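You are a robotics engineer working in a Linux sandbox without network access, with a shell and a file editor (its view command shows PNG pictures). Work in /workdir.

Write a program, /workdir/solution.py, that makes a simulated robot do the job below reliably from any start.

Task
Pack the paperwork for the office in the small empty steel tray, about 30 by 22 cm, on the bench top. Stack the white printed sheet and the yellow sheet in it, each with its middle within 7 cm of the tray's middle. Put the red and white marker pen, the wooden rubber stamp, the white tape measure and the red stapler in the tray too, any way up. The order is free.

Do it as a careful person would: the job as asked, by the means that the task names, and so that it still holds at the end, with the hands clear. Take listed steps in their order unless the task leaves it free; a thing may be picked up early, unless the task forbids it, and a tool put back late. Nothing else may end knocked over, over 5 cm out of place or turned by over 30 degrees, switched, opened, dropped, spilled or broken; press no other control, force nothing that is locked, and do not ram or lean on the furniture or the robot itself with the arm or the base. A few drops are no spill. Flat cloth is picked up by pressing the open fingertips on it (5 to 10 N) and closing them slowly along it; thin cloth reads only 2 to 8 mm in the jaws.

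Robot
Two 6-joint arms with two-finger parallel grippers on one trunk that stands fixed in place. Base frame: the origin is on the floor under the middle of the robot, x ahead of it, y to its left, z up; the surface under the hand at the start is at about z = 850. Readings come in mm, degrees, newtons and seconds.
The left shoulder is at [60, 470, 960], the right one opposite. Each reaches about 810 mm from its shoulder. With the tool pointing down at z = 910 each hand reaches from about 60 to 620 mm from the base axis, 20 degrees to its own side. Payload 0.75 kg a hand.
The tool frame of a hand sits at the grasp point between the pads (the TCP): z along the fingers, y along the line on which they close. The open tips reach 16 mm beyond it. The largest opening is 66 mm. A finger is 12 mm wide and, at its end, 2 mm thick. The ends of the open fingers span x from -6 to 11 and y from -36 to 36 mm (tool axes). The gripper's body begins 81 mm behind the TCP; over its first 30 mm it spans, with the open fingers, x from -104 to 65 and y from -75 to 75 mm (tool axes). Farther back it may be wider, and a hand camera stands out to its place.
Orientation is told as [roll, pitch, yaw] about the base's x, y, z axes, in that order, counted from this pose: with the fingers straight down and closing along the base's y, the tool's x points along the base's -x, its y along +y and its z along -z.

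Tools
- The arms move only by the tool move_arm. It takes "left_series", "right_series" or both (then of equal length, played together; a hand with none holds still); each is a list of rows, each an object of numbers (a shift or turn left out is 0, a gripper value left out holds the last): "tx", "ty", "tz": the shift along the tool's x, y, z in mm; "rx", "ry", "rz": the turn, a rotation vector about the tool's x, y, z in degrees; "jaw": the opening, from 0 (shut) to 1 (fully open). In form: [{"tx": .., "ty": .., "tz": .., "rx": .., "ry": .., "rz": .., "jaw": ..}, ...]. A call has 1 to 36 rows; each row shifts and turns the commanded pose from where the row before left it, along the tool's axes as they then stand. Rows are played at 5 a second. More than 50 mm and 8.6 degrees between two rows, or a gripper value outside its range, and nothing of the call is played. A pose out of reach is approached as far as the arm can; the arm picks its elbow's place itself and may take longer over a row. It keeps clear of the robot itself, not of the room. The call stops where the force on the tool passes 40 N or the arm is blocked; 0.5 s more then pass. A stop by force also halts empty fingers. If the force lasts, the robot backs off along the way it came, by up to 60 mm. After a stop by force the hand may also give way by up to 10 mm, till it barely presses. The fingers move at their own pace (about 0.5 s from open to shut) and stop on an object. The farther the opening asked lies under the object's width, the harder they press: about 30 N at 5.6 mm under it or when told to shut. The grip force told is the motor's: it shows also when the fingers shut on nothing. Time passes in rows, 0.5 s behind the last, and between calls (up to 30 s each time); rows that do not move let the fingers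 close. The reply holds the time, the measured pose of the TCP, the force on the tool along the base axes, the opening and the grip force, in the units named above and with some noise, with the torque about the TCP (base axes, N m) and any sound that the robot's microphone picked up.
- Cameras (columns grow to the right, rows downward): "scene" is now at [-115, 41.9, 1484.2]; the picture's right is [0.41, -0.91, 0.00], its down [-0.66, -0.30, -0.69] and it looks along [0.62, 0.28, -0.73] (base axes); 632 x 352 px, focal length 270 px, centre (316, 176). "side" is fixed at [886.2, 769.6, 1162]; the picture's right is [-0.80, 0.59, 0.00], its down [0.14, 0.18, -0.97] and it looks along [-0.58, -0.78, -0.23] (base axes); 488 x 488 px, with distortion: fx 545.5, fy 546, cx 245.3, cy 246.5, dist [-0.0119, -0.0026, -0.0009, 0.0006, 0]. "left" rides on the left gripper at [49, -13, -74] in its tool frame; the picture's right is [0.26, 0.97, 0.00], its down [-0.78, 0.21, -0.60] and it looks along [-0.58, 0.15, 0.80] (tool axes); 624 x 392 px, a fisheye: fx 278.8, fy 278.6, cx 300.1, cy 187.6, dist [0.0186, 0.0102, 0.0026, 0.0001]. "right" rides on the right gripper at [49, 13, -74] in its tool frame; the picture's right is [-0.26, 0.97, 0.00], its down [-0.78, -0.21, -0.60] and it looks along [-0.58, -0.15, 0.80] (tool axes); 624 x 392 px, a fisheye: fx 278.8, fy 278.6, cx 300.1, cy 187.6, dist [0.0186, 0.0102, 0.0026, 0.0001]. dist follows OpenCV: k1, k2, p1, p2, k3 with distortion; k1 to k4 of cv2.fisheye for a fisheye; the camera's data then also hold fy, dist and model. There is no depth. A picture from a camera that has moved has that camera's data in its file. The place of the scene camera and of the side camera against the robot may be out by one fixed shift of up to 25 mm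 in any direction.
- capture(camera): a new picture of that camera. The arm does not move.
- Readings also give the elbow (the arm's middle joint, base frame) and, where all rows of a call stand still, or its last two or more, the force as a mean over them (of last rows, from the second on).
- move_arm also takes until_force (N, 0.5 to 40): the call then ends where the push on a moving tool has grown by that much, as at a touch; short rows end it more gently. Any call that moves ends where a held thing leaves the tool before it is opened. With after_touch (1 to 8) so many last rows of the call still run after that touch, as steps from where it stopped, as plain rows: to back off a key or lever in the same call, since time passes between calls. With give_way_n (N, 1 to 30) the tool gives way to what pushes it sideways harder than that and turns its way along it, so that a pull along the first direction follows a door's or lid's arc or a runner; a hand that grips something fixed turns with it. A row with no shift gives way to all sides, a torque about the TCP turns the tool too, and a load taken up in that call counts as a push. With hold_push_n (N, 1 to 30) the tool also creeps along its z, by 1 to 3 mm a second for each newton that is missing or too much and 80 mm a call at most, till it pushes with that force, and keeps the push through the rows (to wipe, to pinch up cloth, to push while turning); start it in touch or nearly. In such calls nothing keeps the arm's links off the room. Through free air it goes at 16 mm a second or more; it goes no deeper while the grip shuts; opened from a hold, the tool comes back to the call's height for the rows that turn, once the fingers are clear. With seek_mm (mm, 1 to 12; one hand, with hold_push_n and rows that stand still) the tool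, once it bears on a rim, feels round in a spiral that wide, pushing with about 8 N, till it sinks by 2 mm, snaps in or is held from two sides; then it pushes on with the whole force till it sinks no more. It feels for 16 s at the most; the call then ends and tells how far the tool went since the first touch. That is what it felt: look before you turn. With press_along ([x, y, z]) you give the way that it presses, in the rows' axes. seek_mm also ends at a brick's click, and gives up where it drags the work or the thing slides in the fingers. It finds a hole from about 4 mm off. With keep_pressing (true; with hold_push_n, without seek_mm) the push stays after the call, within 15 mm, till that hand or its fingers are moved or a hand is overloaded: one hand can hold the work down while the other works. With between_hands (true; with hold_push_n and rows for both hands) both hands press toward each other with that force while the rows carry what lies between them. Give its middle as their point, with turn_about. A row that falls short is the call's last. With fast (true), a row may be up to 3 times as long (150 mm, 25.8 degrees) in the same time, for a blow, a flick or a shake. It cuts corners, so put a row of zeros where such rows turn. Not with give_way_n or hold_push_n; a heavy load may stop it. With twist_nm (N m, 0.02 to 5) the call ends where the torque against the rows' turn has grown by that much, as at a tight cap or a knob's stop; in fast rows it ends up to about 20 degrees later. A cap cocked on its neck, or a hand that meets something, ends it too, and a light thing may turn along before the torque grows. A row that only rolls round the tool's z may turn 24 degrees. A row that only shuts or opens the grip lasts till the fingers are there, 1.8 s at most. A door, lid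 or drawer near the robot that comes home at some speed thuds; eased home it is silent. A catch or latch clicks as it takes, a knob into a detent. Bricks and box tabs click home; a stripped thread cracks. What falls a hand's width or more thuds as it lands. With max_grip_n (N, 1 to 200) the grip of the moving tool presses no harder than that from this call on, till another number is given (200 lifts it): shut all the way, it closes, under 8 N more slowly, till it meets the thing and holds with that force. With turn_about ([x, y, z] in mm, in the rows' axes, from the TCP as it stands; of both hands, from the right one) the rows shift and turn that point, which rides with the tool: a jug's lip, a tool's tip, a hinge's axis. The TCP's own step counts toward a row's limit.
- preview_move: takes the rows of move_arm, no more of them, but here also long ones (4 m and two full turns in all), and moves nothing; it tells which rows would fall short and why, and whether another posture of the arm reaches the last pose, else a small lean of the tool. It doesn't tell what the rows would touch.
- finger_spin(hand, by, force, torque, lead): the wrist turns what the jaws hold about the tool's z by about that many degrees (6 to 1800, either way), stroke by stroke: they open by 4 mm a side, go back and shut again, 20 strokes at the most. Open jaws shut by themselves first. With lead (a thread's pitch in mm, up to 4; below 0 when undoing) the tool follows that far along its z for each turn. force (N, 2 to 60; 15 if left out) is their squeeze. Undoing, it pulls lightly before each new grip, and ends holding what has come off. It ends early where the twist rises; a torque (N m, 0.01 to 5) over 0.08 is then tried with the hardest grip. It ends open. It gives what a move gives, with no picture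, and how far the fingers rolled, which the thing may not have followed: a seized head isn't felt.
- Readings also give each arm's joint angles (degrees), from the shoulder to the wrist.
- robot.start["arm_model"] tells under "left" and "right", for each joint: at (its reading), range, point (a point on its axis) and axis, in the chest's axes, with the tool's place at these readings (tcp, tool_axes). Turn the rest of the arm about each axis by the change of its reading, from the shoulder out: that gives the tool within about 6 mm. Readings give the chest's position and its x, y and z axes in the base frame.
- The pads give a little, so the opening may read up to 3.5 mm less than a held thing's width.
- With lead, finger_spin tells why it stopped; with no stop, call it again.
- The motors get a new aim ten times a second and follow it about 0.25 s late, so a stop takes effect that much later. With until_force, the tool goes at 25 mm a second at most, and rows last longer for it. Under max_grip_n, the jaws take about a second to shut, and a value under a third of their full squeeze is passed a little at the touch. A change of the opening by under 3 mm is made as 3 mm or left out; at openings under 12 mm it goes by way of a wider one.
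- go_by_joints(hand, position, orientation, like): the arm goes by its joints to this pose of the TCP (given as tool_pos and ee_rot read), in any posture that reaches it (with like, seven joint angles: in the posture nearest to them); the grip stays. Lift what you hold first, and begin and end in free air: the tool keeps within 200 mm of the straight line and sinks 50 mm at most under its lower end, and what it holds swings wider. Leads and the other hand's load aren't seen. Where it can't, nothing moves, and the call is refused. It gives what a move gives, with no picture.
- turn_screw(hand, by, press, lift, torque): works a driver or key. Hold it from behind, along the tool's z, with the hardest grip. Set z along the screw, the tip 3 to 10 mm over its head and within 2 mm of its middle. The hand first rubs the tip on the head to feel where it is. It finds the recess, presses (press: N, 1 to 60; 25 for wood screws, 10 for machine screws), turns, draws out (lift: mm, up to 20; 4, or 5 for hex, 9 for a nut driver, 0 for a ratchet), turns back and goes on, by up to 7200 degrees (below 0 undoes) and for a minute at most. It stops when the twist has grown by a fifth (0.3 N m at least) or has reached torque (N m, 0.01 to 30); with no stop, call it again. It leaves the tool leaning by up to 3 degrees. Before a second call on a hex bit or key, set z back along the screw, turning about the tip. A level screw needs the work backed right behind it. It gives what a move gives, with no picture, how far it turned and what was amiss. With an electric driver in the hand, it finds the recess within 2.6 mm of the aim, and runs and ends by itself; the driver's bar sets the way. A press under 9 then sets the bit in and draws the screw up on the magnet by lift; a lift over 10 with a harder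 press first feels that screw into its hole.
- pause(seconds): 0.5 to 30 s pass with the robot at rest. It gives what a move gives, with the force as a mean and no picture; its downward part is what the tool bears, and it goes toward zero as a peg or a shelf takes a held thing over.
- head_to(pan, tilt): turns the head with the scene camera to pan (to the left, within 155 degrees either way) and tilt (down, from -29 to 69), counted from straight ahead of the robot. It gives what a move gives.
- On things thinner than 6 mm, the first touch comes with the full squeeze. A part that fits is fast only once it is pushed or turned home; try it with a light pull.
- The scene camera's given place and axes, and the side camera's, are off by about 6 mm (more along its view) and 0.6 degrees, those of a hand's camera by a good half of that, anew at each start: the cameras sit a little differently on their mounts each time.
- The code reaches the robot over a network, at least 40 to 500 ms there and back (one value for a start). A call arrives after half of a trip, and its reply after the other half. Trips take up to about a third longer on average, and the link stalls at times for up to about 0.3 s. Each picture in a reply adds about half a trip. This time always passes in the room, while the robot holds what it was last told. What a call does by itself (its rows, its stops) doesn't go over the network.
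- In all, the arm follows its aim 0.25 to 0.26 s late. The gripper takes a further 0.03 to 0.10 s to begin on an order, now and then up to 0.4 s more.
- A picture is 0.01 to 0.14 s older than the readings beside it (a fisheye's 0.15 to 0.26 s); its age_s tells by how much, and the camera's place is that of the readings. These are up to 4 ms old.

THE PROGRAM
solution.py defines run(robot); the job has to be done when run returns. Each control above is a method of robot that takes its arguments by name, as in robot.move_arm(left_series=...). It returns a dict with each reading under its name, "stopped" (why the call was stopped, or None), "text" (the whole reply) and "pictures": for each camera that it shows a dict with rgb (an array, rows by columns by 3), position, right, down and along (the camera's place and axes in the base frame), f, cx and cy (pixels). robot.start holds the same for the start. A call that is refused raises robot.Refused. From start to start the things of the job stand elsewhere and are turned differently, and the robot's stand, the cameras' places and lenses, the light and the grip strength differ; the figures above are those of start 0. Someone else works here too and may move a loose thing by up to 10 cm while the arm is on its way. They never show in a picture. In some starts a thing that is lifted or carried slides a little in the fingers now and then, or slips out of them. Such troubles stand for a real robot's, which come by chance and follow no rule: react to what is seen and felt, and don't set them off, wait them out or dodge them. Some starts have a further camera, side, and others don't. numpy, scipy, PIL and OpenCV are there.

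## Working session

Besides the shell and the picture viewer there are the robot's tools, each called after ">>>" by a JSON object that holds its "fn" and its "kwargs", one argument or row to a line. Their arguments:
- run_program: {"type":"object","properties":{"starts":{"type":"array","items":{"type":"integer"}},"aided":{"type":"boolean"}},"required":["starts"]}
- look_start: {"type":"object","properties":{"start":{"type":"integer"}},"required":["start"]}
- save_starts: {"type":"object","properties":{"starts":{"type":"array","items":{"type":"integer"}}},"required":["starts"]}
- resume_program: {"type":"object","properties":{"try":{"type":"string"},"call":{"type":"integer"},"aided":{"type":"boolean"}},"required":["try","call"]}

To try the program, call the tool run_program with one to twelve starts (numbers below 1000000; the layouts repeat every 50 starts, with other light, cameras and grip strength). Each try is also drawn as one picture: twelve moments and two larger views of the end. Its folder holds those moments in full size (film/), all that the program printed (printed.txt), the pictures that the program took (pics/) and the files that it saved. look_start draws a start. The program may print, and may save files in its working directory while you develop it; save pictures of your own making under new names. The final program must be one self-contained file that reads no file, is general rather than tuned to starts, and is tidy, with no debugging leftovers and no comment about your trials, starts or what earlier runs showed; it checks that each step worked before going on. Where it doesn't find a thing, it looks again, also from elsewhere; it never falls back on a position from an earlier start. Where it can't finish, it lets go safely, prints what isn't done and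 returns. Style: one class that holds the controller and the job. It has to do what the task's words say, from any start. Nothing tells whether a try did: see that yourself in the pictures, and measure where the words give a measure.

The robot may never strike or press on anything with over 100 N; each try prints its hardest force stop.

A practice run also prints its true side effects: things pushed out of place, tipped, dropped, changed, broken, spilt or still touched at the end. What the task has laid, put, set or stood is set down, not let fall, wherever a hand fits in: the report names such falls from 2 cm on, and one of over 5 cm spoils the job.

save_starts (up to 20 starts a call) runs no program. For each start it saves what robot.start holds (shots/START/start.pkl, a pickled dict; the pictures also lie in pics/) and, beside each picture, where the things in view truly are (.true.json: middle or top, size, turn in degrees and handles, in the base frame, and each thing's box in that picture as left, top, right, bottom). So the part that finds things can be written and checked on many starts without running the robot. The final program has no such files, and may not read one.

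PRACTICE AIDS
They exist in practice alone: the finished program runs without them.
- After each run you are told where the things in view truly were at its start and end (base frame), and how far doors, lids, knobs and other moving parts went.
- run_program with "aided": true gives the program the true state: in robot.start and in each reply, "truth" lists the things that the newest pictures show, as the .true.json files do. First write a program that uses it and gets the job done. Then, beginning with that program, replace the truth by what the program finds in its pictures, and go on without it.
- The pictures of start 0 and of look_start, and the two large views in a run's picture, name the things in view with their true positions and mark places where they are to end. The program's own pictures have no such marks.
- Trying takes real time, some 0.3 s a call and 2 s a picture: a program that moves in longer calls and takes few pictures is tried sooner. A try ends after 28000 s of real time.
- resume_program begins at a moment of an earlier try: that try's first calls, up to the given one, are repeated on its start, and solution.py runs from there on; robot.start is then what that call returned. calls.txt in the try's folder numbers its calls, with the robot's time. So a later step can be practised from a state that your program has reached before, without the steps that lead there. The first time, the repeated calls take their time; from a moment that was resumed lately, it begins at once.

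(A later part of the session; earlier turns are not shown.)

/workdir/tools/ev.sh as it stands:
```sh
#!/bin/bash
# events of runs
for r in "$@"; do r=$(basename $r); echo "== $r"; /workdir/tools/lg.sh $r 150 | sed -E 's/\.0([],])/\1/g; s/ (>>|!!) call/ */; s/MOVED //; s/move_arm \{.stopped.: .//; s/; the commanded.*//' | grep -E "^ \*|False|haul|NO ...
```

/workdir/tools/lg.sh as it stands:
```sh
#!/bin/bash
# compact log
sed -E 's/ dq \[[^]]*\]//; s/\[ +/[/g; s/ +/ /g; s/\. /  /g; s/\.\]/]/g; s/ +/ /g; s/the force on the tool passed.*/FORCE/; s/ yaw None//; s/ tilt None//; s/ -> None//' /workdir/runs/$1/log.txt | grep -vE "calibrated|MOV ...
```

>>> {"fn": "run_program", "kwargs": {
  "starts": [58,61,62,64,65,67],
  "aided": true
}}

```text
start 58: the program ran to its end; ended at 418 s after 211 calls; force stops 1, the hardest at 40 N; side effects: none; picture: runs/029_start58/film.png
truly, at the start (base frame, mm): cube test sheet middle [360.0, -140.0, 850.0], its own corners [[443.0, -42.0, 850.0], [295.0, -29.0, 850.0], [277.0, -238.0, 850.0], [425.0, -251.0, 850.0]], 100% lying open; sample tray middle [471.0, 103.0, 872.0], turned -1.0 degrees; delivery note middle [360.0, 340.0, 850.0], its own corners [[421.0, 453.0, 850.0], [274.0, 435.0, 850.0], [299.0, 227.0, 850.0], [446.0, 245.0, 850.0]], 100% lying open; marker pen middle [564.0, -324.0, 859.0], turned 107.0 degrees; rubber stamp middle [341.0, -311.0, 889.0], turned 81.0 degrees; stapler middle [669.0, -172.0, 866.0], turned -150.0 degrees; tape measure middle [565.0, 283.0, 883.0], turned 49.0 degrees; rebound hammer plunger middle [650.0, 218.0, 875.0], slid to -0.0 (shut 0.0, open 60.0); stapler arm middle [668.0, -173.0, 891.0], turned to -0.0 degrees (shut 0.0, open 9.0); mould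 oil pot middle [680.0, 80.0, 872.0], turned -90.0 degrees; rebound hammer middle [650.0, 370.0, 877.0], turned -90.0 degrees
truly, at the end (base frame, mm): cube test sheet middle [444.0, 78.0, 857.0], its own corners [[347.0, 155.0, 854.0], [349.0, 7.0, 854.0], [536.0, -4.0, 854.0], [548.0, 144.0, 854.0]], 95% lying open; sample tray middle [471.0, 103.0, 872.0], turned -1.0 degrees; delivery note middle [465.0, 108.0, 859.0], its own corners [[571.0, 43.0, 854.0], [556.0, 191.0, 854.0], [361.0, 174.0, 856.0], [374.0, 26.0, 855.0]], 96% lying open; marker pen middle [347.0, 82.0, 863.0], turned 101.0 degrees; rubber stamp middle [568.0, 46.0, 893.0], turned 99.0 degrees; stapler middle [398.0, 97.0, 872.0], turned -89.0 degrees; tape measure middle [514.0, 145.0, 888.0], turned 28.0 degrees; probe thermometer middle [290.0, -720.0, 860.0], turned -90.0 degrees; mould of fresh concrete middle [590.0, -600.0, 906.0], turned -90.0 degrees; duster middle [365.0, 765.0, 863.0], its own corners [[426.0, 837.0, 852.0], [437.0, 762.0, 856.0], [282.0, 723.0, 851.0], [316.0, 818.0, 851.0]], 36% lying open; cover meter middle [400.0, -781.0, 893.0], turned -90.0 degrees; rebound hammer middle [650.0, 370.0, 877.0], turned -90.0 degrees; bench scale tare button middle [694.0, -460.0, 914.0], slid to -0.0 (shut 0.0, open 2.0); mould of fresh concrete middle [590.0, -770.0, 906.0], turned -90.0 degrees
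truly, parts that move: rebound hammer plunger slides from 0 (shut) to 60 (open) mm: -0 at the start, -0 to -0 on the way, -0 at the end; stapler arm turns from 0 (shut) to 9 (open) degrees: -0 at the start, -0 to -0 on the way, -0 at the end; ultrasonic pulse tester sliding probe slides from 0 (shut) to 46 (open) mm: 0 at the start, 0 to 0 on the way, 0 at the end; bench scale tare button slides from 0 (shut) to 2 (open) mm: -0 at the start, -0 to -0 on the way, -0 at the end; ultrasonic pulse tester pulse button slides from 0 (shut) to 4 (open) mm: -0 at the start, -0 to -0 on the way, -0 at the end; ultrasonic pulse tester power switch turns from 0 (shut) to 60 (open) degrees: 0 at the start, 0 to 0 on the way, 0 at the end; cube height gauge jaw slides from 0 (shut) to 80 (open) mm: 0.3 at the start, 0.3 to 0.3 on the way, 0.3 at the end; tag printer lid turns from 0 (shut) to 85 (open) degrees: -0 at the start, -0 to -0 on the way, -0 at the end
Everything is in the tray.

start 61: the program ran to its end; ended at 352 s after 186 calls; force stops 0; side effects: none; picture: runs/029_start61/film.png
truly, at the start (base frame, mm): cube test sheet middle [410.0, -140.0, 850.0], its own corners [[493.0, -42.0, 850.0], [345.0, -29.0, 850.0], [327.0, -238.0, 850.0], [475.0, -251.0, 850.0]], 100% lying open; sample tray middle [399.0, 94.0, 872.0], turned -2.0 degrees; delivery note middle [410.0, 340.0, 850.0], its own corners [[471.0, 453.0, 850.0], [324.0, 435.0, 850.0], [349.0, 227.0, 850.0], [496.0, 245.0, 850.0]], 100% lying open; marker pen middle [544.0, -370.0, 859.0], turned 154.0 degrees; rubber stamp middle [388.0, -390.0, 889.0], turned 82.0 degrees; stapler middle [669.0, -159.0, 866.0], turned -158.0 degrees; tape measure middle [589.0, 193.0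, 883.0], turned -98.0 degrees; stapler arm middle [668.0, -160.0, 891.0], turned to -0.0 degrees (shut 0.0, open 9.0); rebound hammer plunger middle [700.0, 218.0, 875.0], slid to -0.0 (shut 0.0, open 60.0); mould oil pot middle [730.0, 80.0, 872.0], turned -90.0 degrees
truly, at the end (base frame, mm): cube test sheet middle [422.0, 86.0, 856.0], its own corners [[330.0, 175.0, 854.0], [311.0, 28.0, 856.0], [507.0, -5.0, 854.0], [538.0, 140.0, 854.0]], 100% lying open; sample tray middle [399.0, 94.0, 872.0], turned -2.0 degrees; delivery note middle [419.0, 96.0, 857.0], its own corners [[524.0, 30.0, 854.0], [515.0, 178.0, 854.0], [309.0, 159.0, 855.0], [327.0, 12.0, 858.0]], 99% lying open; marker pen middle [305.0, 77.0, 862.0], turned -119.0 degrees; rubber stamp middle [499.0, 38.0, 894.0], turned 128.0 degrees; stapler middle [385.0, 116.0, 871.0], turned -121.0 degrees; tape measure middle [471.0, 119.0, 888.0], turned -92.0 degrees; probe thermometer middle [340.0, -720.0, 860.0], turned -90.0 degrees; duster middle [415.0, 765.0, 863.0], its own corners [[476.0, 837.0, 852.0], [487.0, 762.0, 856.0], [332.0, 723.0, 851.0], [366.0, 818.0, 851.0]], 36% lying open; mould of fresh concrete middle [640.0, -600.0, 906.0], turned -90.0 degrees; cover meter middle [450.0, -781.0, 893.0], turned -90.0 degrees; mould of fresh concrete middle [640.0, -770.0, 906.0], turned -90.0 degrees; bench scale tare button middle [744.0, -460.0, 914.0], slid to -0.0 (shut 0.0, open 2.0); rebound hammer middle [700.0, 370.0, 877.0], turned -90.0 degrees; stapler arm middle [383.0, 115.0, 896.0], turned to -0.0 degrees (shut 0.0, open 9.0)
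truly, parts that move: stapler arm turns from 0 (shut) to 9 (open) degrees: -0 at the start, -0 to -0 on the way, -0 at the end; rebound hammer plunger slides from 0 (shut) to 60 (open) mm: -0 at the start, -0 to -0 on the way, -0 at the end; bench scale tare button slides from 0 (shut) to 2 (open) mm: -0 at the start, -0 to -0 on the way, -0 at the end; ultrasonic pulse tester sliding probe slides from 0 (shut) to 46 (open) mm: 0 at the start, 0 to 0 on the way, 0 at the end; ultrasonic pulse tester power switch turns from 0 (shut) to 60 (open) degrees: 0 at the start, 0 to 0 on the way, 0 at the end; ultrasonic pulse tester pulse button slides from 0 (shut) to 4 (open) mm: -0 at the start, -0 to -0 on the way, -0 at the end; cube height gauge jaw slides from 0 (shut) to 80 (open) mm: 0.3 at the start, 0.3 to 0.3 on the way, 0.3 at the end; tag printer lid turns from 0 (shut) to 85 (open) degrees: -0 at the start, -0 to -0 on the way, -0 at the end
Everything is in the tray.

start 62: the program ran to its end; ended at 426 s after 198 calls; force stops 0; side effects: sample tray was pushed out of place; picture: runs/029_start62/film.png
truly, at the start (base frame, mm): cube test sheet middle [410.0, -40.0, 850.0], its own corners [[493.0, 58.0, 850.0], [345.0, 71.0, 850.0], [327.0, -138.0, 850.0], [475.0, -151.0, 850.0]], 100% lying open; sample tray middle [440.0, 200.0, 872.0], turned 0.0 degrees; delivery note middle [410.0, 440.0, 850.0], its own corners [[471.0, 553.0, 850.0], [324.0, 535.0, 850.0], [349.0, 327.0, 850.0], [496.0, 345.0, 850.0]], 100% lying open; marker pen middle [518.0, -326.0, 859.0], turned -16.0 degrees; rubber stamp middle [382.0, -281.0, 889.0], turned 168.0 degrees; stapler middle [573.0, -107.0, 866.0], turned 171.0 degrees; tape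 measure middle [641.0, 243.0, 883.0], turned -90.0 degrees; stapler arm middle [572.0, -107.0, 891.0], turned to -0.0 degrees (shut 0.0, open 9.0)
truly, at the end (base frame, mm): cube test sheet middle [397.0, 192.0, 856.0], its own corners [[293.0, 265.0, 854.0], [296.0, 117.0, 854.0], [499.0, 118.0, 858.0], [500.0, 265.0, 863.0]], 100% lying open; sample tray middle [355.0, 192.0, 872.0], turned 1.0 degrees; delivery note middle [370.0, 191.0, 857.0], its own corners [[483.0, 133.0, 864.0], [460.0, 279.0, 855.0], [257.0, 249.0, 856.0], [278.0, 103.0, 854.0]], 100% lying open; marker pen middle [268.0, 146.0, 864.0], turned 46.0 degrees; rubber stamp middle [257.0, 195.0, 893.0], turned -130.0 degrees; stapler middle [341.0, 165.0, 872.0], turned -134.0 degrees; tape measure middle [430.0, 236.0, 888.0], turned -88.0 degrees; probe thermometer middle [340.0, -620.0, 860.0], turned -90.0 degrees; cover meter middle [450.0, -681.0, 893.0], turned -90.0 degrees; mould of fresh concrete middle [640.0, -500.0, 906.0], turned -90.0 degrees; mould of fresh concrete middle [640.0, -670.0, 906.0], turned -90.0 degrees; stapler arm middle [339.0, 163.0, 897.0], turned to -0.0 degrees (shut 0.0, open 9.0); concrete cube middle [400.0, -850.0, 900.0], turned -90.0 degrees; rebound hammer middle [700.0, 470.0, 877.0], turned -90.0 degrees; duster middle [415.0, 865.0, 863.0], its own corners [[477.0, 937.0, 852.0], [488.0, 862.0, 856.0], [332.0, 823.0, 851.0], [366.0, 918.0, 851.0]], 36% lying open; rebound hammer plunger middle [700.0, 317.0, 875.0], slid to -0.0 (shut 0.0, open 60.0)
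truly, parts that move: stapler arm turns from 0 (shut) to 9 (open) degrees: -0 at the start, -0 to -0 on the way, -0 at the end; rebound hammer plunger slides from 0 (shut) to 60 (open) mm: -0 at the start, -0 to -0 on the way, -0 at the end; ultrasonic pulse tester sliding probe slides from 0 (shut) to 46 (open) mm: 0 at the start, 0 to 0 on the way, 0 at the end; ultrasonic pulse tester power switch turns from 0 (shut) to 60 (open) degrees: 0 at the start, 0 to 0 on the way, 0 at the end; ultrasonic pulse tester pulse button slides from 0 (shut) to 4 (open) mm: -0 at the start, -0 to -0 on the way, -0 at the end; cube height gauge jaw slides from 0 (shut) to 80 (open) mm: 0.3 at the start, 0.3 to 0.3 on the way, 0.3 at the end; bench scale tare button slides from 0 (shut) to 2 (open) mm: -0 at the start, -0 to -0 on the way, -0 at the end; tag printer print button slides from 0 (shut) to 4 (open) mm: -0 at the start, -0 to -0 on the way, -0 at the end
Everything is in the tray.

start 64: the program ran to its end; ended at 421 s after 203 calls; force stops 0; side effects: none; picture: runs/029_start64/film.png
truly, at the start (base frame, mm): cube test sheet middle [360.0, -40.0, 850.0], its own corners [[443.0, 58.0, 850.0], [295.0, 71.0, 850.0], [277.0, -138.0, 850.0], [425.0, -151.0, 850.0]], 100% lying open; sample tray middle [390.0, 200.0, 872.0], turned 0.0 degrees; delivery note middle [360.0, 440.0, 850.0], its own corners [[421.0, 553.0, 850.0], [274.0, 535.0, 850.0], [299.0, 327.0, 850.0], [446.0, 345.0, 850.0]], 100% lying open; marker pen middle [402.0, -314.0, 859.0], turned -151.0 degrees; rubber stamp middle [358.0, -218.0, 889.0], turned -125.0 degrees; stapler middle [593.0, -200.0, 866.0], turned -115.0 degrees; tape measure middle [710.0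, 305.0, 883.0], turned -159.0 degrees; stapler arm middle [592.0, -201.0, 891.0], turned to -0.0 degrees (shut 0.0, open 9.0); rebound hammer plunger middle [650.0, 317.0, 875.0], slid to -0.0 (shut 0.0, open 60.0); mould oil pot middle [680.0, 180.0, 872.0], turned -90.0 degrees
truly, at the end (base frame, mm): cube test sheet middle [403.0, 204.0, 855.0], its own corners [[305.0, 282.0, 854.0], [298.0, 134.0, 854.0], [502.0, 126.0, 854.0], [507.0, 274.0, 856.0]], 99% lying open; sample tray middle [390.0, 200.0, 872.0], turned 0.0 degrees; delivery note middle [390.0, 203.0, 858.0], its own corners [[498.0, 144.0, 854.0], [477.0, 290.0, 855.0], [282.0, 264.0, 855.0], [301.0, 117.0, 854.0]], 97% lying open; marker pen middle [287.0, 177.0, 862.0], turned -89.0 degrees; rubber stamp middle [491.0, 145.0, 893.0], turned -71.0 degrees; stapler middle [339.0, 196.0, 871.0], turned -91.0 degrees; tape measure middle [459.0, 226.0, 888.0], turned 166.0 degrees; probe thermometer middle [290.0, -620.0, 860.0], turned -90.0 degrees; cover meter middle [400.0, -681.0, 893.0], turned -90.0 degrees; mould of fresh concrete middle [590.0, -500.0, 906.0], turned -90.0 degrees; mould of fresh concrete middle [590.0, -670.0, 906.0], turned -90.0 degrees; stapler arm middle [339.0, 195.0, 896.0], turned to -0.0 degrees (shut 0.0, open 9.0); rebound hammer middle [650.0, 470.0, 877.0], turned -90.0 degrees; concrete cube middle [350.0, -850.0, 900.0], turned -90.0 degrees; rebound hammer plunger middle [650.0, 317.0, 875.0], slid to -0.0 (shut 0.0, open 60.0); duster middle [365.0, 865.0, 863.0], its own corners [[427.0, 937.0, 852.0], [438.0, 862.0, 856.0], [282.0, 823.0, 851.0], [316.0, 918.0, 851.0]], 36% lying open
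truly, parts that move: stapler arm turns from 0 (shut) to 9 (open) degrees: -0 at the start, -0 to -0 on the way, -0 at the end; rebound hammer plunger slides from 0 (shut) to 60 (open) mm: -0 at the start, -0 to -0 on the way, -0 at the end; ultrasonic pulse tester sliding probe slides from 0 (shut) to 46 (open) mm: 0 at the start, 0 to 0 on the way, 0 at the end; bench scale tare button slides from 0 (shut) to 2 (open) mm: -0 at the start, -0 to -0 on the way, -0 at the end; ultrasonic pulse tester power switch turns from 0 (shut) to 60 (open) degrees: 0 at the start, 0 to 0 on the way, 0 at the end; ultrasonic pulse tester pulse button slides from 0 (shut) to 4 (open) mm: -0 at the start, -0 to -0 on the way, -0 at the end; cube height gauge jaw slides from 0 (shut) to 80 (open) mm: 0.3 at the start, 0.3 to 0.3 on the way, 0.3 at the end; tag printer print button slides from 0 (shut) to 4 (open) mm: -0 at the start, -0 to -0 on the way, -0 at the end
Everything is in the tray.

start 65: the program ran to its end; ended at 441 s after 194 calls; force stops 0; side effects: none; picture: runs/029_start65/film.png
truly, at the start (base frame, mm): cube test sheet middle [360.0, -140.0, 850.0], its own corners [[443.0, -42.0, 850.0], [295.0, -29.0, 850.0], [277.0, -238.0, 850.0], [425.0, -251.0, 850.0]], 100% lying open; sample tray middle [390.0, 100.0, 872.0], turned 0.0 degrees; delivery note middle [360.0, 340.0, 850.0], its own corners [[421.0, 453.0, 850.0], [274.0, 435.0, 850.0], [299.0, 227.0, 850.0], [446.0, 245.0, 850.0]], 100% lying open; marker pen middle [561.0, -312.0, 859.0], turned 65.0 degrees; rubber stamp middle [448.0, -297.0, 889.0], turned 156.0 degrees; stapler middle [587.0, -134.0, 866.0], turned 42.0 degrees; tape measure middle [685.0,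 175.0, 883.0], turned -75.0 degrees; stapler arm middle [588.0, -133.0, 891.0], turned to -0.0 degrees (shut 0.0, open 9.0); bench scale tare button middle [694.0, -460.0, 914.0], slid to -0.0 (shut 0.0, open 2.0)
truly, at the end (base frame, mm): cube test sheet middle [411.0, 89.0, 856.0], its own corners [[515.0, 19.0, 857.0], [511.0, 167.0, 858.0], [304.0, 157.0, 854.0], [316.0, 9.0, 854.0]], 99% lying open; sample tray middle [390.0, 100.0, 872.0], turned 0.0 degrees; delivery note middle [408.0, 102.0, 857.0], its own corners [[508.0, 30.0, 857.0], [504.0, 178.0, 859.0], [308.0, 175.0, 857.0], [310.0, 27.0, 854.0]], 97% lying open; marker pen middle [305.0, 81.0, 863.0], turned 106.0 degrees; rubber stamp middle [277.0, 41.0, 893.0], turned -76.0 degrees; stapler middle [373.0, 85.0, 871.0], turned 91.0 degrees; tape measure middle [461.0, 80.0, 888.0], turned -74.0 degrees; probe thermometer middle [290.0, -720.0, 860.0], turned -90.0 degrees; mould of fresh concrete middle [590.0, -600.0, 906.0], turned -90.0 degrees; duster middle [365.0, 765.0, 863.0], its own corners [[427.0, 837.0, 852.0], [437.0, 762.0, 856.0], [282.0, 723.0, 851.0], [316.0, 818.0, 851.0]], 36% lying open; cover meter middle [400.0, -781.0, 893.0], turned -90.0 degrees; rebound hammer middle [649.0, 370.0, 877.0], turned -91.0 degrees; bench scale tare button middle [694.0, -460.0, 914.0], slid to -0.0 (shut 0.0, open 2.0); mould of fresh concrete middle [590.0, -770.0, 906.0], turned -90.0 degrees
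truly, parts that move: stapler arm turns from 0 (shut) to 9 (open) degrees: -0 at the start, -0 to -0 on the way, -0 at the end; bench scale tare button slides from 0 (shut) to 2 (open) mm: -0 at the start, -0 to -0 on the way, -0 at the end; rebound hammer plunger slides from 0 (shut) to 60 (open) mm: -0 at the start, -0 to -0 on the way, -0 at the end; ultrasonic pulse tester sliding probe slides from 0 (shut) to 46 (open) mm: 0 at the start, 0 to 0 on the way, 0 at the end; ultrasonic pulse tester power switch turns from 0 (shut) to 60 (open) degrees: 0 at the start, 0 to 0 on the way, 0 at the end; ultrasonic pulse tester pulse button slides from 0 (shut) to 4 (open) mm: -0 at the start, -0 to -0 on the way, -0 at the end; cube height gauge jaw slides from 0 (shut) to 80 (open) mm: 0.3 at the start, 0.3 to 0.3 on the way, 0.3 at the end; tag printer lid turns from 0 (shut) to 85 (open) degrees: -0 at the start, -0 to -0 on the way, -0 at the end
Everything is in the tray.

start 67: the program ran to its end; ended at 432 s after 216 calls; force stops 0; side effects: none; picture: runs/029_start67/film.png
truly, at the start (base frame, mm): cube test sheet middle [360.0, -190.0, 850.0], its own corners [[443.0, -92.0, 850.0], [295.0, -79.0, 850.0], [277.0, -288.0, 850.0], [425.0, -301.0, 850.0]], 100% lying open; sample tray middle [344.0, 51.0, 872.0], turned -178.0 degrees; delivery note middle [360.0, 290.0, 850.0], its own corners [[421.0, 403.0, 850.0], [274.0, 385.0, 850.0], [299.0, 177.0, 850.0], [446.0, 195.0, 850.0]], 100% lying open; marker pen middle [516.0, -422.0, 859.0], turned -135.0 degrees; rubber stamp middle [327.0, -364.0, 889.0], turned 151.0 degrees; stapler middle [670.0, -168.0, 866.0], turned -2.0 degrees; tape measure middle [518.0,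 243.0, 883.0], turned 180.0 degrees; rebound hammer plunger middle [650.0, 167.0, 875.0], slid to -0.0 (shut 0.0, open 60.0); stapler arm middle [671.0, -168.0, 891.0], turned to -0.0 degrees (shut 0.0, open 9.0); mould oil pot middle [680.0, 30.0, 872.0], turned -90.0 degrees
truly, at the end (base frame, mm): cube test sheet middle [365.0, 48.0, 855.0], its own corners [[250.0, 104.0, 854.0], [274.0, -42.0, 854.0], [481.0, -5.0, 854.0], [453.0, 140.0, 854.0]], 100% lying open; sample tray middle [344.0, 51.0, 872.0], turned -178.0 degrees; delivery note middle [363.0, 55.0, 856.0], its own corners [[477.0, -4.0, 855.0], [454.0, 142.0, 855.0], [254.0, 116.0, 855.0], [269.0, -31.0, 854.0]], 100% lying open; marker pen middle [235.0, 115.0, 886.0], turned -71.0 degrees; rubber stamp middle [246.0, 18.0, 893.0], turned -176.0 degrees; stapler middle [385.0, 26.0, 871.0], turned 4.0 degrees; tape measure middle [416.0, 97.0, 888.0], turned 168.0 degrees; duster middle [365.0, 715.0, 863.0], its own corners [[427.0, 787.0, 852.0], [437.0, 712.0, 856.0], [282.0, 673.0, 851.0], [316.0, 768.0, 851.0]], 36% lying open; probe thermometer middle [290.0, -770.0, 860.0], turned -90.0 degrees; mould of fresh concrete middle [590.0, -650.0, 906.0], turned -90.0 degrees; bench scale tare button middle [694.0, -510.0, 914.0], slid to -0.0 (shut 0.0, open 2.0); cover meter middle [400.0, -831.0, 893.0], turned -90.0 degrees; rebound hammer middle [650.0, 320.0, 877.0], turned -90.0 degrees; mould of fresh concrete middle [590.0, -820.0, 906.0], turned -90.0 degrees
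truly, parts that move: rebound hammer plunger slides from 0 (shut) to 60 (open) mm: -0 at the start, -0 to -0 on the way, -0 at the end; stapler arm turns from 0 (shut) to 9 (open) degrees: -0 at the start, -0 to -0 on the way, -0 at the end; bench scale tare button slides from 0 (shut) to 2 (open) mm: -0 at the start, -0 to -0 on the way, -0 at the end; ultrasonic pulse tester sliding probe slides from 0 (shut) to 46 (open) mm: 0 at the start, 0 to 0 on the way, 0 at the end; ultrasonic pulse tester pulse button slides from 0 (shut) to 4 (open) mm: -0 at the start, -0 to -0 on the way, -0 at the end; reference stone chest basalt drawer slides from 0 (shut) to 270 (open) mm: 0 at the start, 0 to 0 on the way, 0 at the end; ultrasonic pulse tester power switch turns from 0 (shut) to 60 (open) degrees: 0 at the start, 0 to 0 on the way, 0 at the end; cube height gauge jaw slides from 0 (shut) to 80 (open) mm: 0.3 at the start, 0.3 to 0.3 on the way, 0.3 at the end
Everything is in the tray.
```

```bash
cd /workdir && ls runs | tail -8 && tools/lg.sh 029_start62 170 | head -150
```

```text
028_start60
028_start63
029_start58
029_start61
029_start62
029_start64
029_start65
029_start67
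[63 102s v28] spot tray True [436 200] yaw 360 att 0 score 0.55 | truth d [-4 0] z 872.0 yaw 0.0 tilt 0
[63 102s v28] spot white sheet True [406 -42] yaw 85 att 0 score 0.90 | truth d [-4 -2] z 850.0 open 1.0 top 851.0
[63 102s v28] spot yellow sheet True [408 441] yaw 97 att 0 score 0.89 | truth d [-2 1] z 850.0 open 1.0 top 851.0
[63 102s v28] spot tape measure True [638 243] yaw 268 att 0 score 0.66 | truth d [-3 0] z 883.0 yaw -90.0 tilt 1
[63 102s v28] spot marker True [514 -327] yaw 344 att 0 score 0.89 | truth d [-4 -1] z 859.0 yaw -16.0 tilt 0
[63 102s v28] spot stapler True [567 -109] yaw 171 att 0 score 0.82 | truth d [-6 -2] z 866.0 yaw 171.0 tilt 0
[63 102s v28] spot stamp True [377 -283] yaw 168 att 0 score 0.88 | truth d [-5 -2] z 889.0 yaw 168.0 tilt 0
[63 102s v28] tint sheet 0.9 0.0
[63 102s v28] tint sheet 0.89 0.8
[63 102s v28] PLAN white sheet left [20 0 0] 1.14 True [436 200] 447 3s
[68 145s v29] confirm white sheet True [406 -42] yaw 85 att 0 score 0.90 | truth d [-4 -2] z 850.0 open 1.0 top 851.0 shift [0 0] [0 0]
[70 150s v29] down True left at [402.1 -41.7 868.7] err [0.2 -0.1 1.6] [0.1 -0 0.4] F [1.3, -2.6, 8.2] w 36.0 0.1
 >> call 71 MOVED cube test sheet [411.0, -41.0, 850.0] -> [411.0, -38.0, 858.0]
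[73 156s v29] held True left at [402.3 -43.2 875 ] err [0.4 -1.7 8.3] [-0.5 -0.2 0.2] F [-2.7, 3.8, -1.5] w 1.5 28.6
[74 160s v29] lifted True left at [378.4 0.4 1015.7] err [0 0 0] [0 0 0] F [1.0, -2.0, -7.1] w 1.5 28.7
[76 165s v30] check tray False [438 192] yaw 358 att 0 score 0.26 | truth d [-2 -8] z 872.0 yaw 0.0 tilt 0 shift [1.5 -7.5] [-58 -10]
[79 171s v31] down True left at [435.5 197.4 872.5] err [0.1 1.4 2.4] [-0.1 -0.1 0.5] F [2.4, -2.5, 6.8] w 1.5 28.8
[85 183s v32] tint print 0.68 0.0
[85 183s v32] spot white sheet True [458 213] yaw 171 att 0 score 0.00 | truth d [3 13] z 866.0 open 0.94 top 886.0
[85 183s v32] PLAN yellow sheet left [0 0 0] 0.0 True [436 200] 267 2s
[89 193s v33] confirm yellow sheet True [408 441] yaw 97 att 0 score 0.89 | truth d [-2 1] z 850.0 open 1.0 top 851.0 shift [0 0] [0 0]
[91 198s v33] down True left at [411.3 441.7 867 ] err [0.8 0.4 0 ] [0.1 -0.1 0.1] F [2.4, -0.1, 8.0] w 35.7 0.1
[94 204s v33] held True left at [413.1 440.3 868.7] err [2.9 -1 1.9] [0.1 -0.4 -0.4] F [3.3, -1.1, -6.2] w 1.5 16.3
[95 208s v33] lifted True left at [410.9 441.2 1023.8] err [0 0 0] [0 0 0] F [1.0, 0.3, -8.6] w 1.5 15.9
 >> call 97 MOVED cube test sheet [455.0, 200.0, 866.0] -> [458.0, 201.0, 859.0]
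 >> call 98 MOVED cube test sheet [458.0, 201.0, 859.0] -> [456.0, 201.0, 867.0]
[99 219s v34] down True left at [434.9 196.6 871.2] err [-1.3 -0.9 1.2] [0.1 0.2 0.4] F [2.4, -1.0, 9.3] w 1.5 15.6
 >> call 100 MOVED cube test sheet [456.0, 201.0, 867.0] -> [475.0, 202.0, 866.0]
[105 230s v35] tint print 0.61 0.9
[105 230s v35] tint dye 0.7 0.89
[105 230s v35] spot yellow sheet True [472 199] yaw 9 att 0 score 0.00 | truth d [16 -2] z 872.0 open 0.97 top 902.0
[105 230s v35] PLAN tape measure left [-20 8 0] 4.47 True [506 228] 361 3s
[109 239s v36] confirm tape measure True [636 242] yaw 268 att 0 score 0.68 | truth d [-4 -2] z 883.0 yaw -90.0 tilt 1 shift [-1.5 -1.5] [-2 -2]
[111 243s v36] down True left at [634.2 241.1 898.9] err [-1.8 0.2 0.4] [0.1 0.5 -0 ] F [-30.2, 8.0, -2.6] w 66.0 0.1
[114 247s v37] held True left at [635.7 240.9 898.5] err [-0.3 0 -0 ] [-0.3 0.1 -0.2] F [-4.4, -0.4, 2.3] w 32.7 27.4
[115 249s v37] lifted True left at [620.3 247.9 959 ] err [0 0 0] [0 0 0] F [36.7, -9.3, 1.2] w 32.4 26.1
 >> call 115 MOVED cube test sheet [481.0, 202.0, 868.0] -> [395.0, 195.0, 868.0]
 >> call 115 MOVED sample tray [440.0, 200.0, 872.0] -> [355.0, 192.0, 872.0] yaw 0.0 -> 1.0 tilt 0
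 >> call 115 MOVED delivery note [456.0, 201.0, 872.0] -> [370.0, 193.0, 872.0]
[117 252s v38] check tray False [436 202] yaw 358 att 0 score 0.09 | truth d [81 10] z 872.0 yaw 1.0 tilt 0 shift [0 1.5] [42 -52]
[118 252s v39] TRAY MOVED [350 191] yaw 1 att 0 score 0.31 | truth d [-5 -1] z 872.0 yaw 1.0 tilt 0
[120 258s v39] lifted True left at [617.1 244.1 946.5] err [0 0 0] [0 0 0] F [20.5, -5.2, 3.5] w 31.8 24.5
 >> call 123 MOVED cube test sheet [396.0, 195.0, 867.0] -> [401.0, 192.0, 860.0]
 >> call 123 MOVED delivery note [370.0, 193.0, 871.0] -> [375.0, 191.0, 866.0]
[124 266s v40] down True left at [420.2 233.1 906.3] err [1.5 -0.5 4.8] [-0.4 -0.4 0.3] F [-3.0, 1.1, 7.0] w 31.8 24.1
[128 271s v41] confirm tape measure True [425 231] yaw 271 att 0 score 0.61 | truth d [-3 -4] z 888.0 yaw -88.0 tilt 0 shift [6 -3] [6 -4]
[128 271s v41] PLAN marker right [-25 0 0] 0.69 True [267 147] -298 3s
[133 284s v42] confirm marker True [514 -327] yaw 344 att 0 score 0.83 | truth d [-4 -1] z 859.0 yaw -16.0 tilt 0 shift [0 0] [-2 0]
[135 288s v42] down True right at [513.6 -327.2 871.4] err [-0.5 -0.1 0.5] [0.1 -0.3 -0.1] F [2.9, 1.5, 5.7] w 47.1 0.1
[138 292s v43] held True right at [512.8 -327.6 869.2] err [-1.4 -0.5 -1.7] [-0 -0 -0.1] F [-5.9, -4.3, 2.4] w 15.6 28.7
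[139 294s v43] lifted True right at [514.6 -327.1 934.8] err [0 0 0] [0 0 0] F [1.4, 0.7, -9.4] w 15.6 28.6
[143 305s v44] down True right at [268.3 147.1 873 ] err [1.4 -0.5 -0.9] [-0.2 -0.1 -0.4] F [-2.4, -10.4, 3.4] w 15.6 28.7
[147 310s v45] confirm marker True [267 149] yaw 44 att 0 score 0.65 | truth d [-5 1] z 864.0 yaw 45.0 tilt 18 shift [0 1.5] [0 2]
[147 310s v45] PLAN stapler right [35 0 0] 1.36 True [337 163] 55 3s
[153 326s v46] confirm stapler True [567 -110] yaw 171 att 0 score 0.81 | truth d [-6 -4] z 866.0 yaw 171.0 tilt 0 shift [0 -1.5] [2 -2]
[155 330s v46] down True right at [558.4 -109.2 891.4] err [1.2 -0.2 -1.7] [0.2 -0.3 0 ] F [2.1, 2.6, 5.7] w 65.7 0.0
[158 333s v47] held True right at [559.1 -110.3 890.4] err [1.9 -1.3 -2.6] [0 -0.3 0 ] F [-12.2, -12.9, 1.7] w 33.0 28.3
[159 336s v47] lifted True right at [559.3 -110.5 962.7] err [0 0 0] [0 0 0] F [2.7, 1.3, -11.0] w 33.0 28.2
[163 346s v48] down True right at [329.6 156.2 897.1] err [-0 0.6 1.1] [0.3 -0.2 0.1] F [-6.2, -15.0, 1.9] w 33.0 27.9
[167 350s v49] confirm stapler True [337 163] yaw 226 att 0 score 0.79 | truth d [-4 -2] z 872.0 yaw -134.0 tilt 2 shift [0 0] [0 0]
[167 350s v49] PLAN stamp right [-35 0 0] 1.36 True [252 189] 58 3s
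[173 368s v50] confirm stamp True [377 -282] yaw 168 att 0 score 0.85 | truth d [-5 -0] z 889.0 yaw 168.0 tilt 0 shift [0 1.5] [0 2]
[175 372s v50] down True right at [375 -281.8 915.6] err [-1.3 -0.1 0 ] [0.1 -0.1 0.4] F [-0.7, 0.2, 6.8] w 60.9 0.1
[178 375s v51] held True right at [374 -282.2 913 ] err [-2.3 -0.5 -2.5] [-0.1 0.3 0.2] F [-0.1, 1.1, 4.7] w 29.1 28.5
[179 378s v51] lifted True right at [376.9 -281.4 984.6] err [0 0 0] [0 0 0] F [2.0, 2.2, -9.7] w 29.1 28.2
[183 388s v52] down True right at [251.2 188.7 919.6] err [-0.6 0.3 1.1] [-0 0 0.1] F [2.3, 2.9, 5.6] w 29.1 27.5
[187 393s v53] confirm stamp False [252 203] yaw 223 att 0 score 0.73 | truth d [-5 8] z 893.0 yaw -130.0 tilt 0 shift [0 13.5] [0 14]
[196 417s v56] spot stamp True [254 197] yaw 48 att 0 score 0.81 | truth d [-3 2] z 893.0 yaw -130.0 tilt 0
```

```bash
cd /workdir && N=14 tools/ev.sh runs/029_* | cut -c1-200 | head -120
```

```text
== 029_start58
[85 169s v31] spot white sheet True [454 94] yaw 46 att 0 score 0.00 | truth d [-5 13] z 862.0 open 0.94 top 879.0
[108 223s v34] spot yellow sheet True [450 108] yaw 64 att 0 score 0.00 | truth d [-14 0] z 870.0 open 0.96 top 903.0
[143 284s v41] check tray False [472 108] yaw 360 att 0 score 0.50 | truth d [1 4] z 872.0 yaw -1.0 tilt 0 shift [3 1.5] [-56 2]
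[150 293s v43] check tray False [469 108] yaw 359 att 0 score 0.31 | truth d [-2 4] z 872.0 yaw -1.0 tilt 0 shift [0 1.5] [-52 2]
[151 293s v44] confirm marker False [370 91] yaw 100 att 0 score 0.18 | truth d [23 9] z 863.0 yaw 101.0 tilt 162 shift [-1.5 0 ] [-30 -8]
[160 315s v47] spot marker True [343 83] yaw 100 att 0 score 0.58 | truth d [-4 1] z 863.0 yaw 101.0 tilt 162
[173 346s v50] check tray False [472 106] yaw 0 att 0 score 0.36 | truth d [1 3] z 872.0 yaw -1.0 tilt 0 shift [3 0] [-50 2]
[194 382s v55] check tray False [472 108] yaw 0 att 0 score 0.25 | truth d [1 4] z 872.0 yaw -1.0 tilt 0 shift [3 1.5] [4 2]
[201 390s v57] confirm stamp False [579 60] yaw 87 att 0 score 0.67 | truth d [11 14] z 893.0 yaw 99.0 tilt 1 shift [12 9] [12 10]
 * 202 stopped in row 4 (right hand): FORCE
[209 409s v60] spot stamp True [569 48] yaw 102 att 0 score 0.81 | truth d [1 2] z 893.0 yaw 99.0 tilt 1
== 029_start61
[75 146s v30] check tray False [402 88] yaw 178 att 0 score 0.15 | truth d [3 -6] z 872.0 yaw -2.0 tilt 0 shift [0 -6] [-54 -4]
[84 163s v32] spot white sheet True [410 114] yaw 159 att 0 score 0.00 | truth d [12 26] z 871.0 open 0.93 top 902.0
 * 95 stopped in row 8 (left hand): the held thing left the tool
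[109 216s v35] spot yellow sheet True [425 73] yaw 7 att 0 score 0.00 | truth d [9 -24] z 871.0 open 0.95 top 903.0
== 029_start62
[76 165s v30] check tray False [438 192] yaw 358 att 0 score 0.26 | truth d [-2 -8] z 872.0 yaw 0.0 tilt 0 shift [1.5 -7.5] [-58 -10]
[85 183s v32] spot white sheet True [458 213] yaw 171 att 0 score 0.00 | truth d [3 13] z 866.0 open 0.94 top 886.0
[105 230s v35] spot yellow sheet True [472 199] yaw 9 att 0 score 0.00 | truth d [16 -2] z 872.0 open 0.97 top 902.0
 * 115 sample tray [440, 200, 872] -> [355, 192, 872] yaw 0.0 -> 1.0 tilt 0
[117 252s v38] check tray False [436 202] yaw 358 att 0 score 0.09 | truth d [81 10] z 872.0 yaw 1.0 tilt 0 shift [0 1.5] [42 -52]
[118 252s v39] TRAY [350 191] yaw 1 att 0 score 0.31 | truth d [-5 -1] z 872.0 yaw 1.0 tilt 0
[187 393s v53] confirm stamp False [252 203] yaw 223 att 0 score 0.73 | truth d [-5 8] z 893.0 yaw -130.0 tilt 0 shift [0 13.5] [0 14]
[196 417s v56] spot stamp True [254 197] yaw 48 att 0 score 0.81 | truth d [-3 2] z 893.0 yaw -130.0 tilt 0
== 029_start64
 * 72 stopped in row 5 (left hand): the held thing left the tool
[86 174s v31] spot white sheet True [411 203] yaw 359 att 0 score 0.00 | truth d [9 5] z 866.0 open 0.97 top 889.0
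 * 94 stopped in row 4 (left hand): the held thing left the tool
[108 222s v34] spot yellow sheet True [415 198] yaw 359 att 0 score 0.00 | truth d [30 -3] z 871.0 open 0.96 top 896.0
[145 291s v42] confirm marker False [285 183] yaw 271 att 0 score 0.63 | truth d [-2 6] z 862.0 yaw -89.0 tilt 36 shift [-6 10.5] [-6 12]
[154 313s v45] spot marker True [287 178] yaw 270 att 0 score 0.67 | truth d [0 1] z 862.0 yaw -89.0 tilt 36
[188 389s v52] check tray False [390 200] yaw 360 att 0 score 0.24 | truth d [0 0] z 872.0 yaw 0.0 tilt 0 shift [1.5 0 ] [0 0]
[195 398s v54] confirm stamp False [503 152] yaw 109 att 0 score 0.48 | truth d [12 7] z 893.0 yaw -71.0 tilt 1 shift [16.5 9 ] [20 8]
[201 412s v57] spot stamp True [490 145] yaw 110 att 0 score 0.84 | truth d [-1 0] z 893.0 yaw -71.0 tilt 1
== 029_start65
[75 172s v30] check tray False [384 104] yaw 1 att 0 score 0.20 | truth d [-6 4] z 872.0 yaw 0.0 tilt 0 shift [-1.5 3 ] [-28 22]
[84 192s v32] spot white sheet True [382 92] yaw 7 att 0 score 0.00 | truth d [-7 1] z 863.0 open 0.97 top 883.0
[107 248s v35] spot yellow sheet True [413 97] yaw 5 att 0 score 0.00 | truth d [8 -2] z 869.0 open 0.97 top 888.0
[125 283s v39] confirm tape measure False [464 74] yaw 285 att 0 score 0.45 | truth d [3 -6] z 888.0 yaw -73.0 tilt 0 shift [7.5 -13.5] [8 -14]
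[131 298s v42] spot tape measure True [457 81] yaw 287 att 0 score 0.68 | truth d [-4 1] z 888.0 yaw -73.0 tilt 0
== 029_start67
 * 71 stopped in row 6 (right hand): the held thing left the tool
[85 163s v31] spot white sheet True [357 49] yaw 28 att 0 score 0.00 | truth d [15 4] z 875.0 open 0.9 top 901.0
 * 96 stopped in row 4 (left hand): the held thing left the tool
[110 215s v34] spot yellow sheet True [371 48] yaw 11 att 0 score 0.00 | truth d [9 -5] z 863.0 open 0.98 top 871.0
 * 120 stopped in row 7 (left hand): the held thing left the tool
[120 234s v36] lifted False left at [523.5 240.7 969.1] err [0 0 0] [0 0 0] F [4.5, -1.2, 2.3] w 0.0 25.7
[120 234s v36] delivered False left at [523.5 240.7 969.1] err [0 0 0] [0 0 0] F [4.5, -1.2, 2.3] w 0.0 25.7
[131 256s v39] spot tape measure True [498 246] yaw 183 att 0 score 0.73 | truth d [3 -1] z 883.0 yaw -176.0 tilt 1
 * 154 marker pen [516, -422, 859] -> [547, -367, 859] yaw -135.0 -> -136.0 tilt 0
 * 155 marker pen [547, -367, 859] -> [541, -360, 858] yaw -136.0 -> -124.0 tilt 51
 * 156 marker pen [541, -360, 858] -> [556, -367, 858] yaw -124.0 -> -126.0 tilt 54
[168 331s v47] confirm marker False [258 59] yaw 292 att 0 score -0.01 | truth d [21 -59] z 887.0 yaw -68.0 tilt 57 shift [-3 0] [-22 58]
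[177 353s v50] spot marker True [237 118] yaw 293 att 0 score 0.70 | truth d [0 0] z 887.0 yaw -68.0 tilt 57
```

```bash
cd /workdir && sed -n 105,122p runs/029_start62/calls.txt | cut -c1-420; ls runs/029_start62 runs/029_start62/pics | head -40
```

```text
105 230.6 s capture
106 237.4 s move_arm
107 238.4 s go_by_joints
108 239.3 s move_arm
109 239.6 s capture
110 241.7 s move_arm
111 243.4 s move_arm
112 245.6 s move_arm
113 246.7 s move_arm
114 247.0 s capture
115 249.4 s move_arm
116 252.3 s move_arm
117 252.6 s capture
118 253.1 s capture
119 256.1 s move_arm
120 258.3 s move_arm
121 261.3 s move_arm
122 261.6 s capture
runs/029_start62:
calls.txt
data.pkl
film
film.png
log.txt
pics
printed.txt
solution.py
views0.pkl
views1.pkl

runs/029_start62/pics:
000_left.json
000_left.png
000_right.json
000_right.png
000_scene.json
000_scene.png
000_side.json
000_side.png
007_scene.json
007_scene.png
009_left.json
009_left.png
011_left.json
011_left.png
014_left.json
014_left.png
016_left.json
016_left.png
019_left.json
019_left.png
021_left.json
021_left.png
024_left.json
024_left.png
026_left.json
026_left.png
029_left.json
020: tumbling by dragging the top edge fails (tape just slides). Next: slide jaws on from the round end
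021: slide-on from the round end with 20 deg lean (tips leading) HOLDS the flat tape (65.2). Implemented as slide_on()
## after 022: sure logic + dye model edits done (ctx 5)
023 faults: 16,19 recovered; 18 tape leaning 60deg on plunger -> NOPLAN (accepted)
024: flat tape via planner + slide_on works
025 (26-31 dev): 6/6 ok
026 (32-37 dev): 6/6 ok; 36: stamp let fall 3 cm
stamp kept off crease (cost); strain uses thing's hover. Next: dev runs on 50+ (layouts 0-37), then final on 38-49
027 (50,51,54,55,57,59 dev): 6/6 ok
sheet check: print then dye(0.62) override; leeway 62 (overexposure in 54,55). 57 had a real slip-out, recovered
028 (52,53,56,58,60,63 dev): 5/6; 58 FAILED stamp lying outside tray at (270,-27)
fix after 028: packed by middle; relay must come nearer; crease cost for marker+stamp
```

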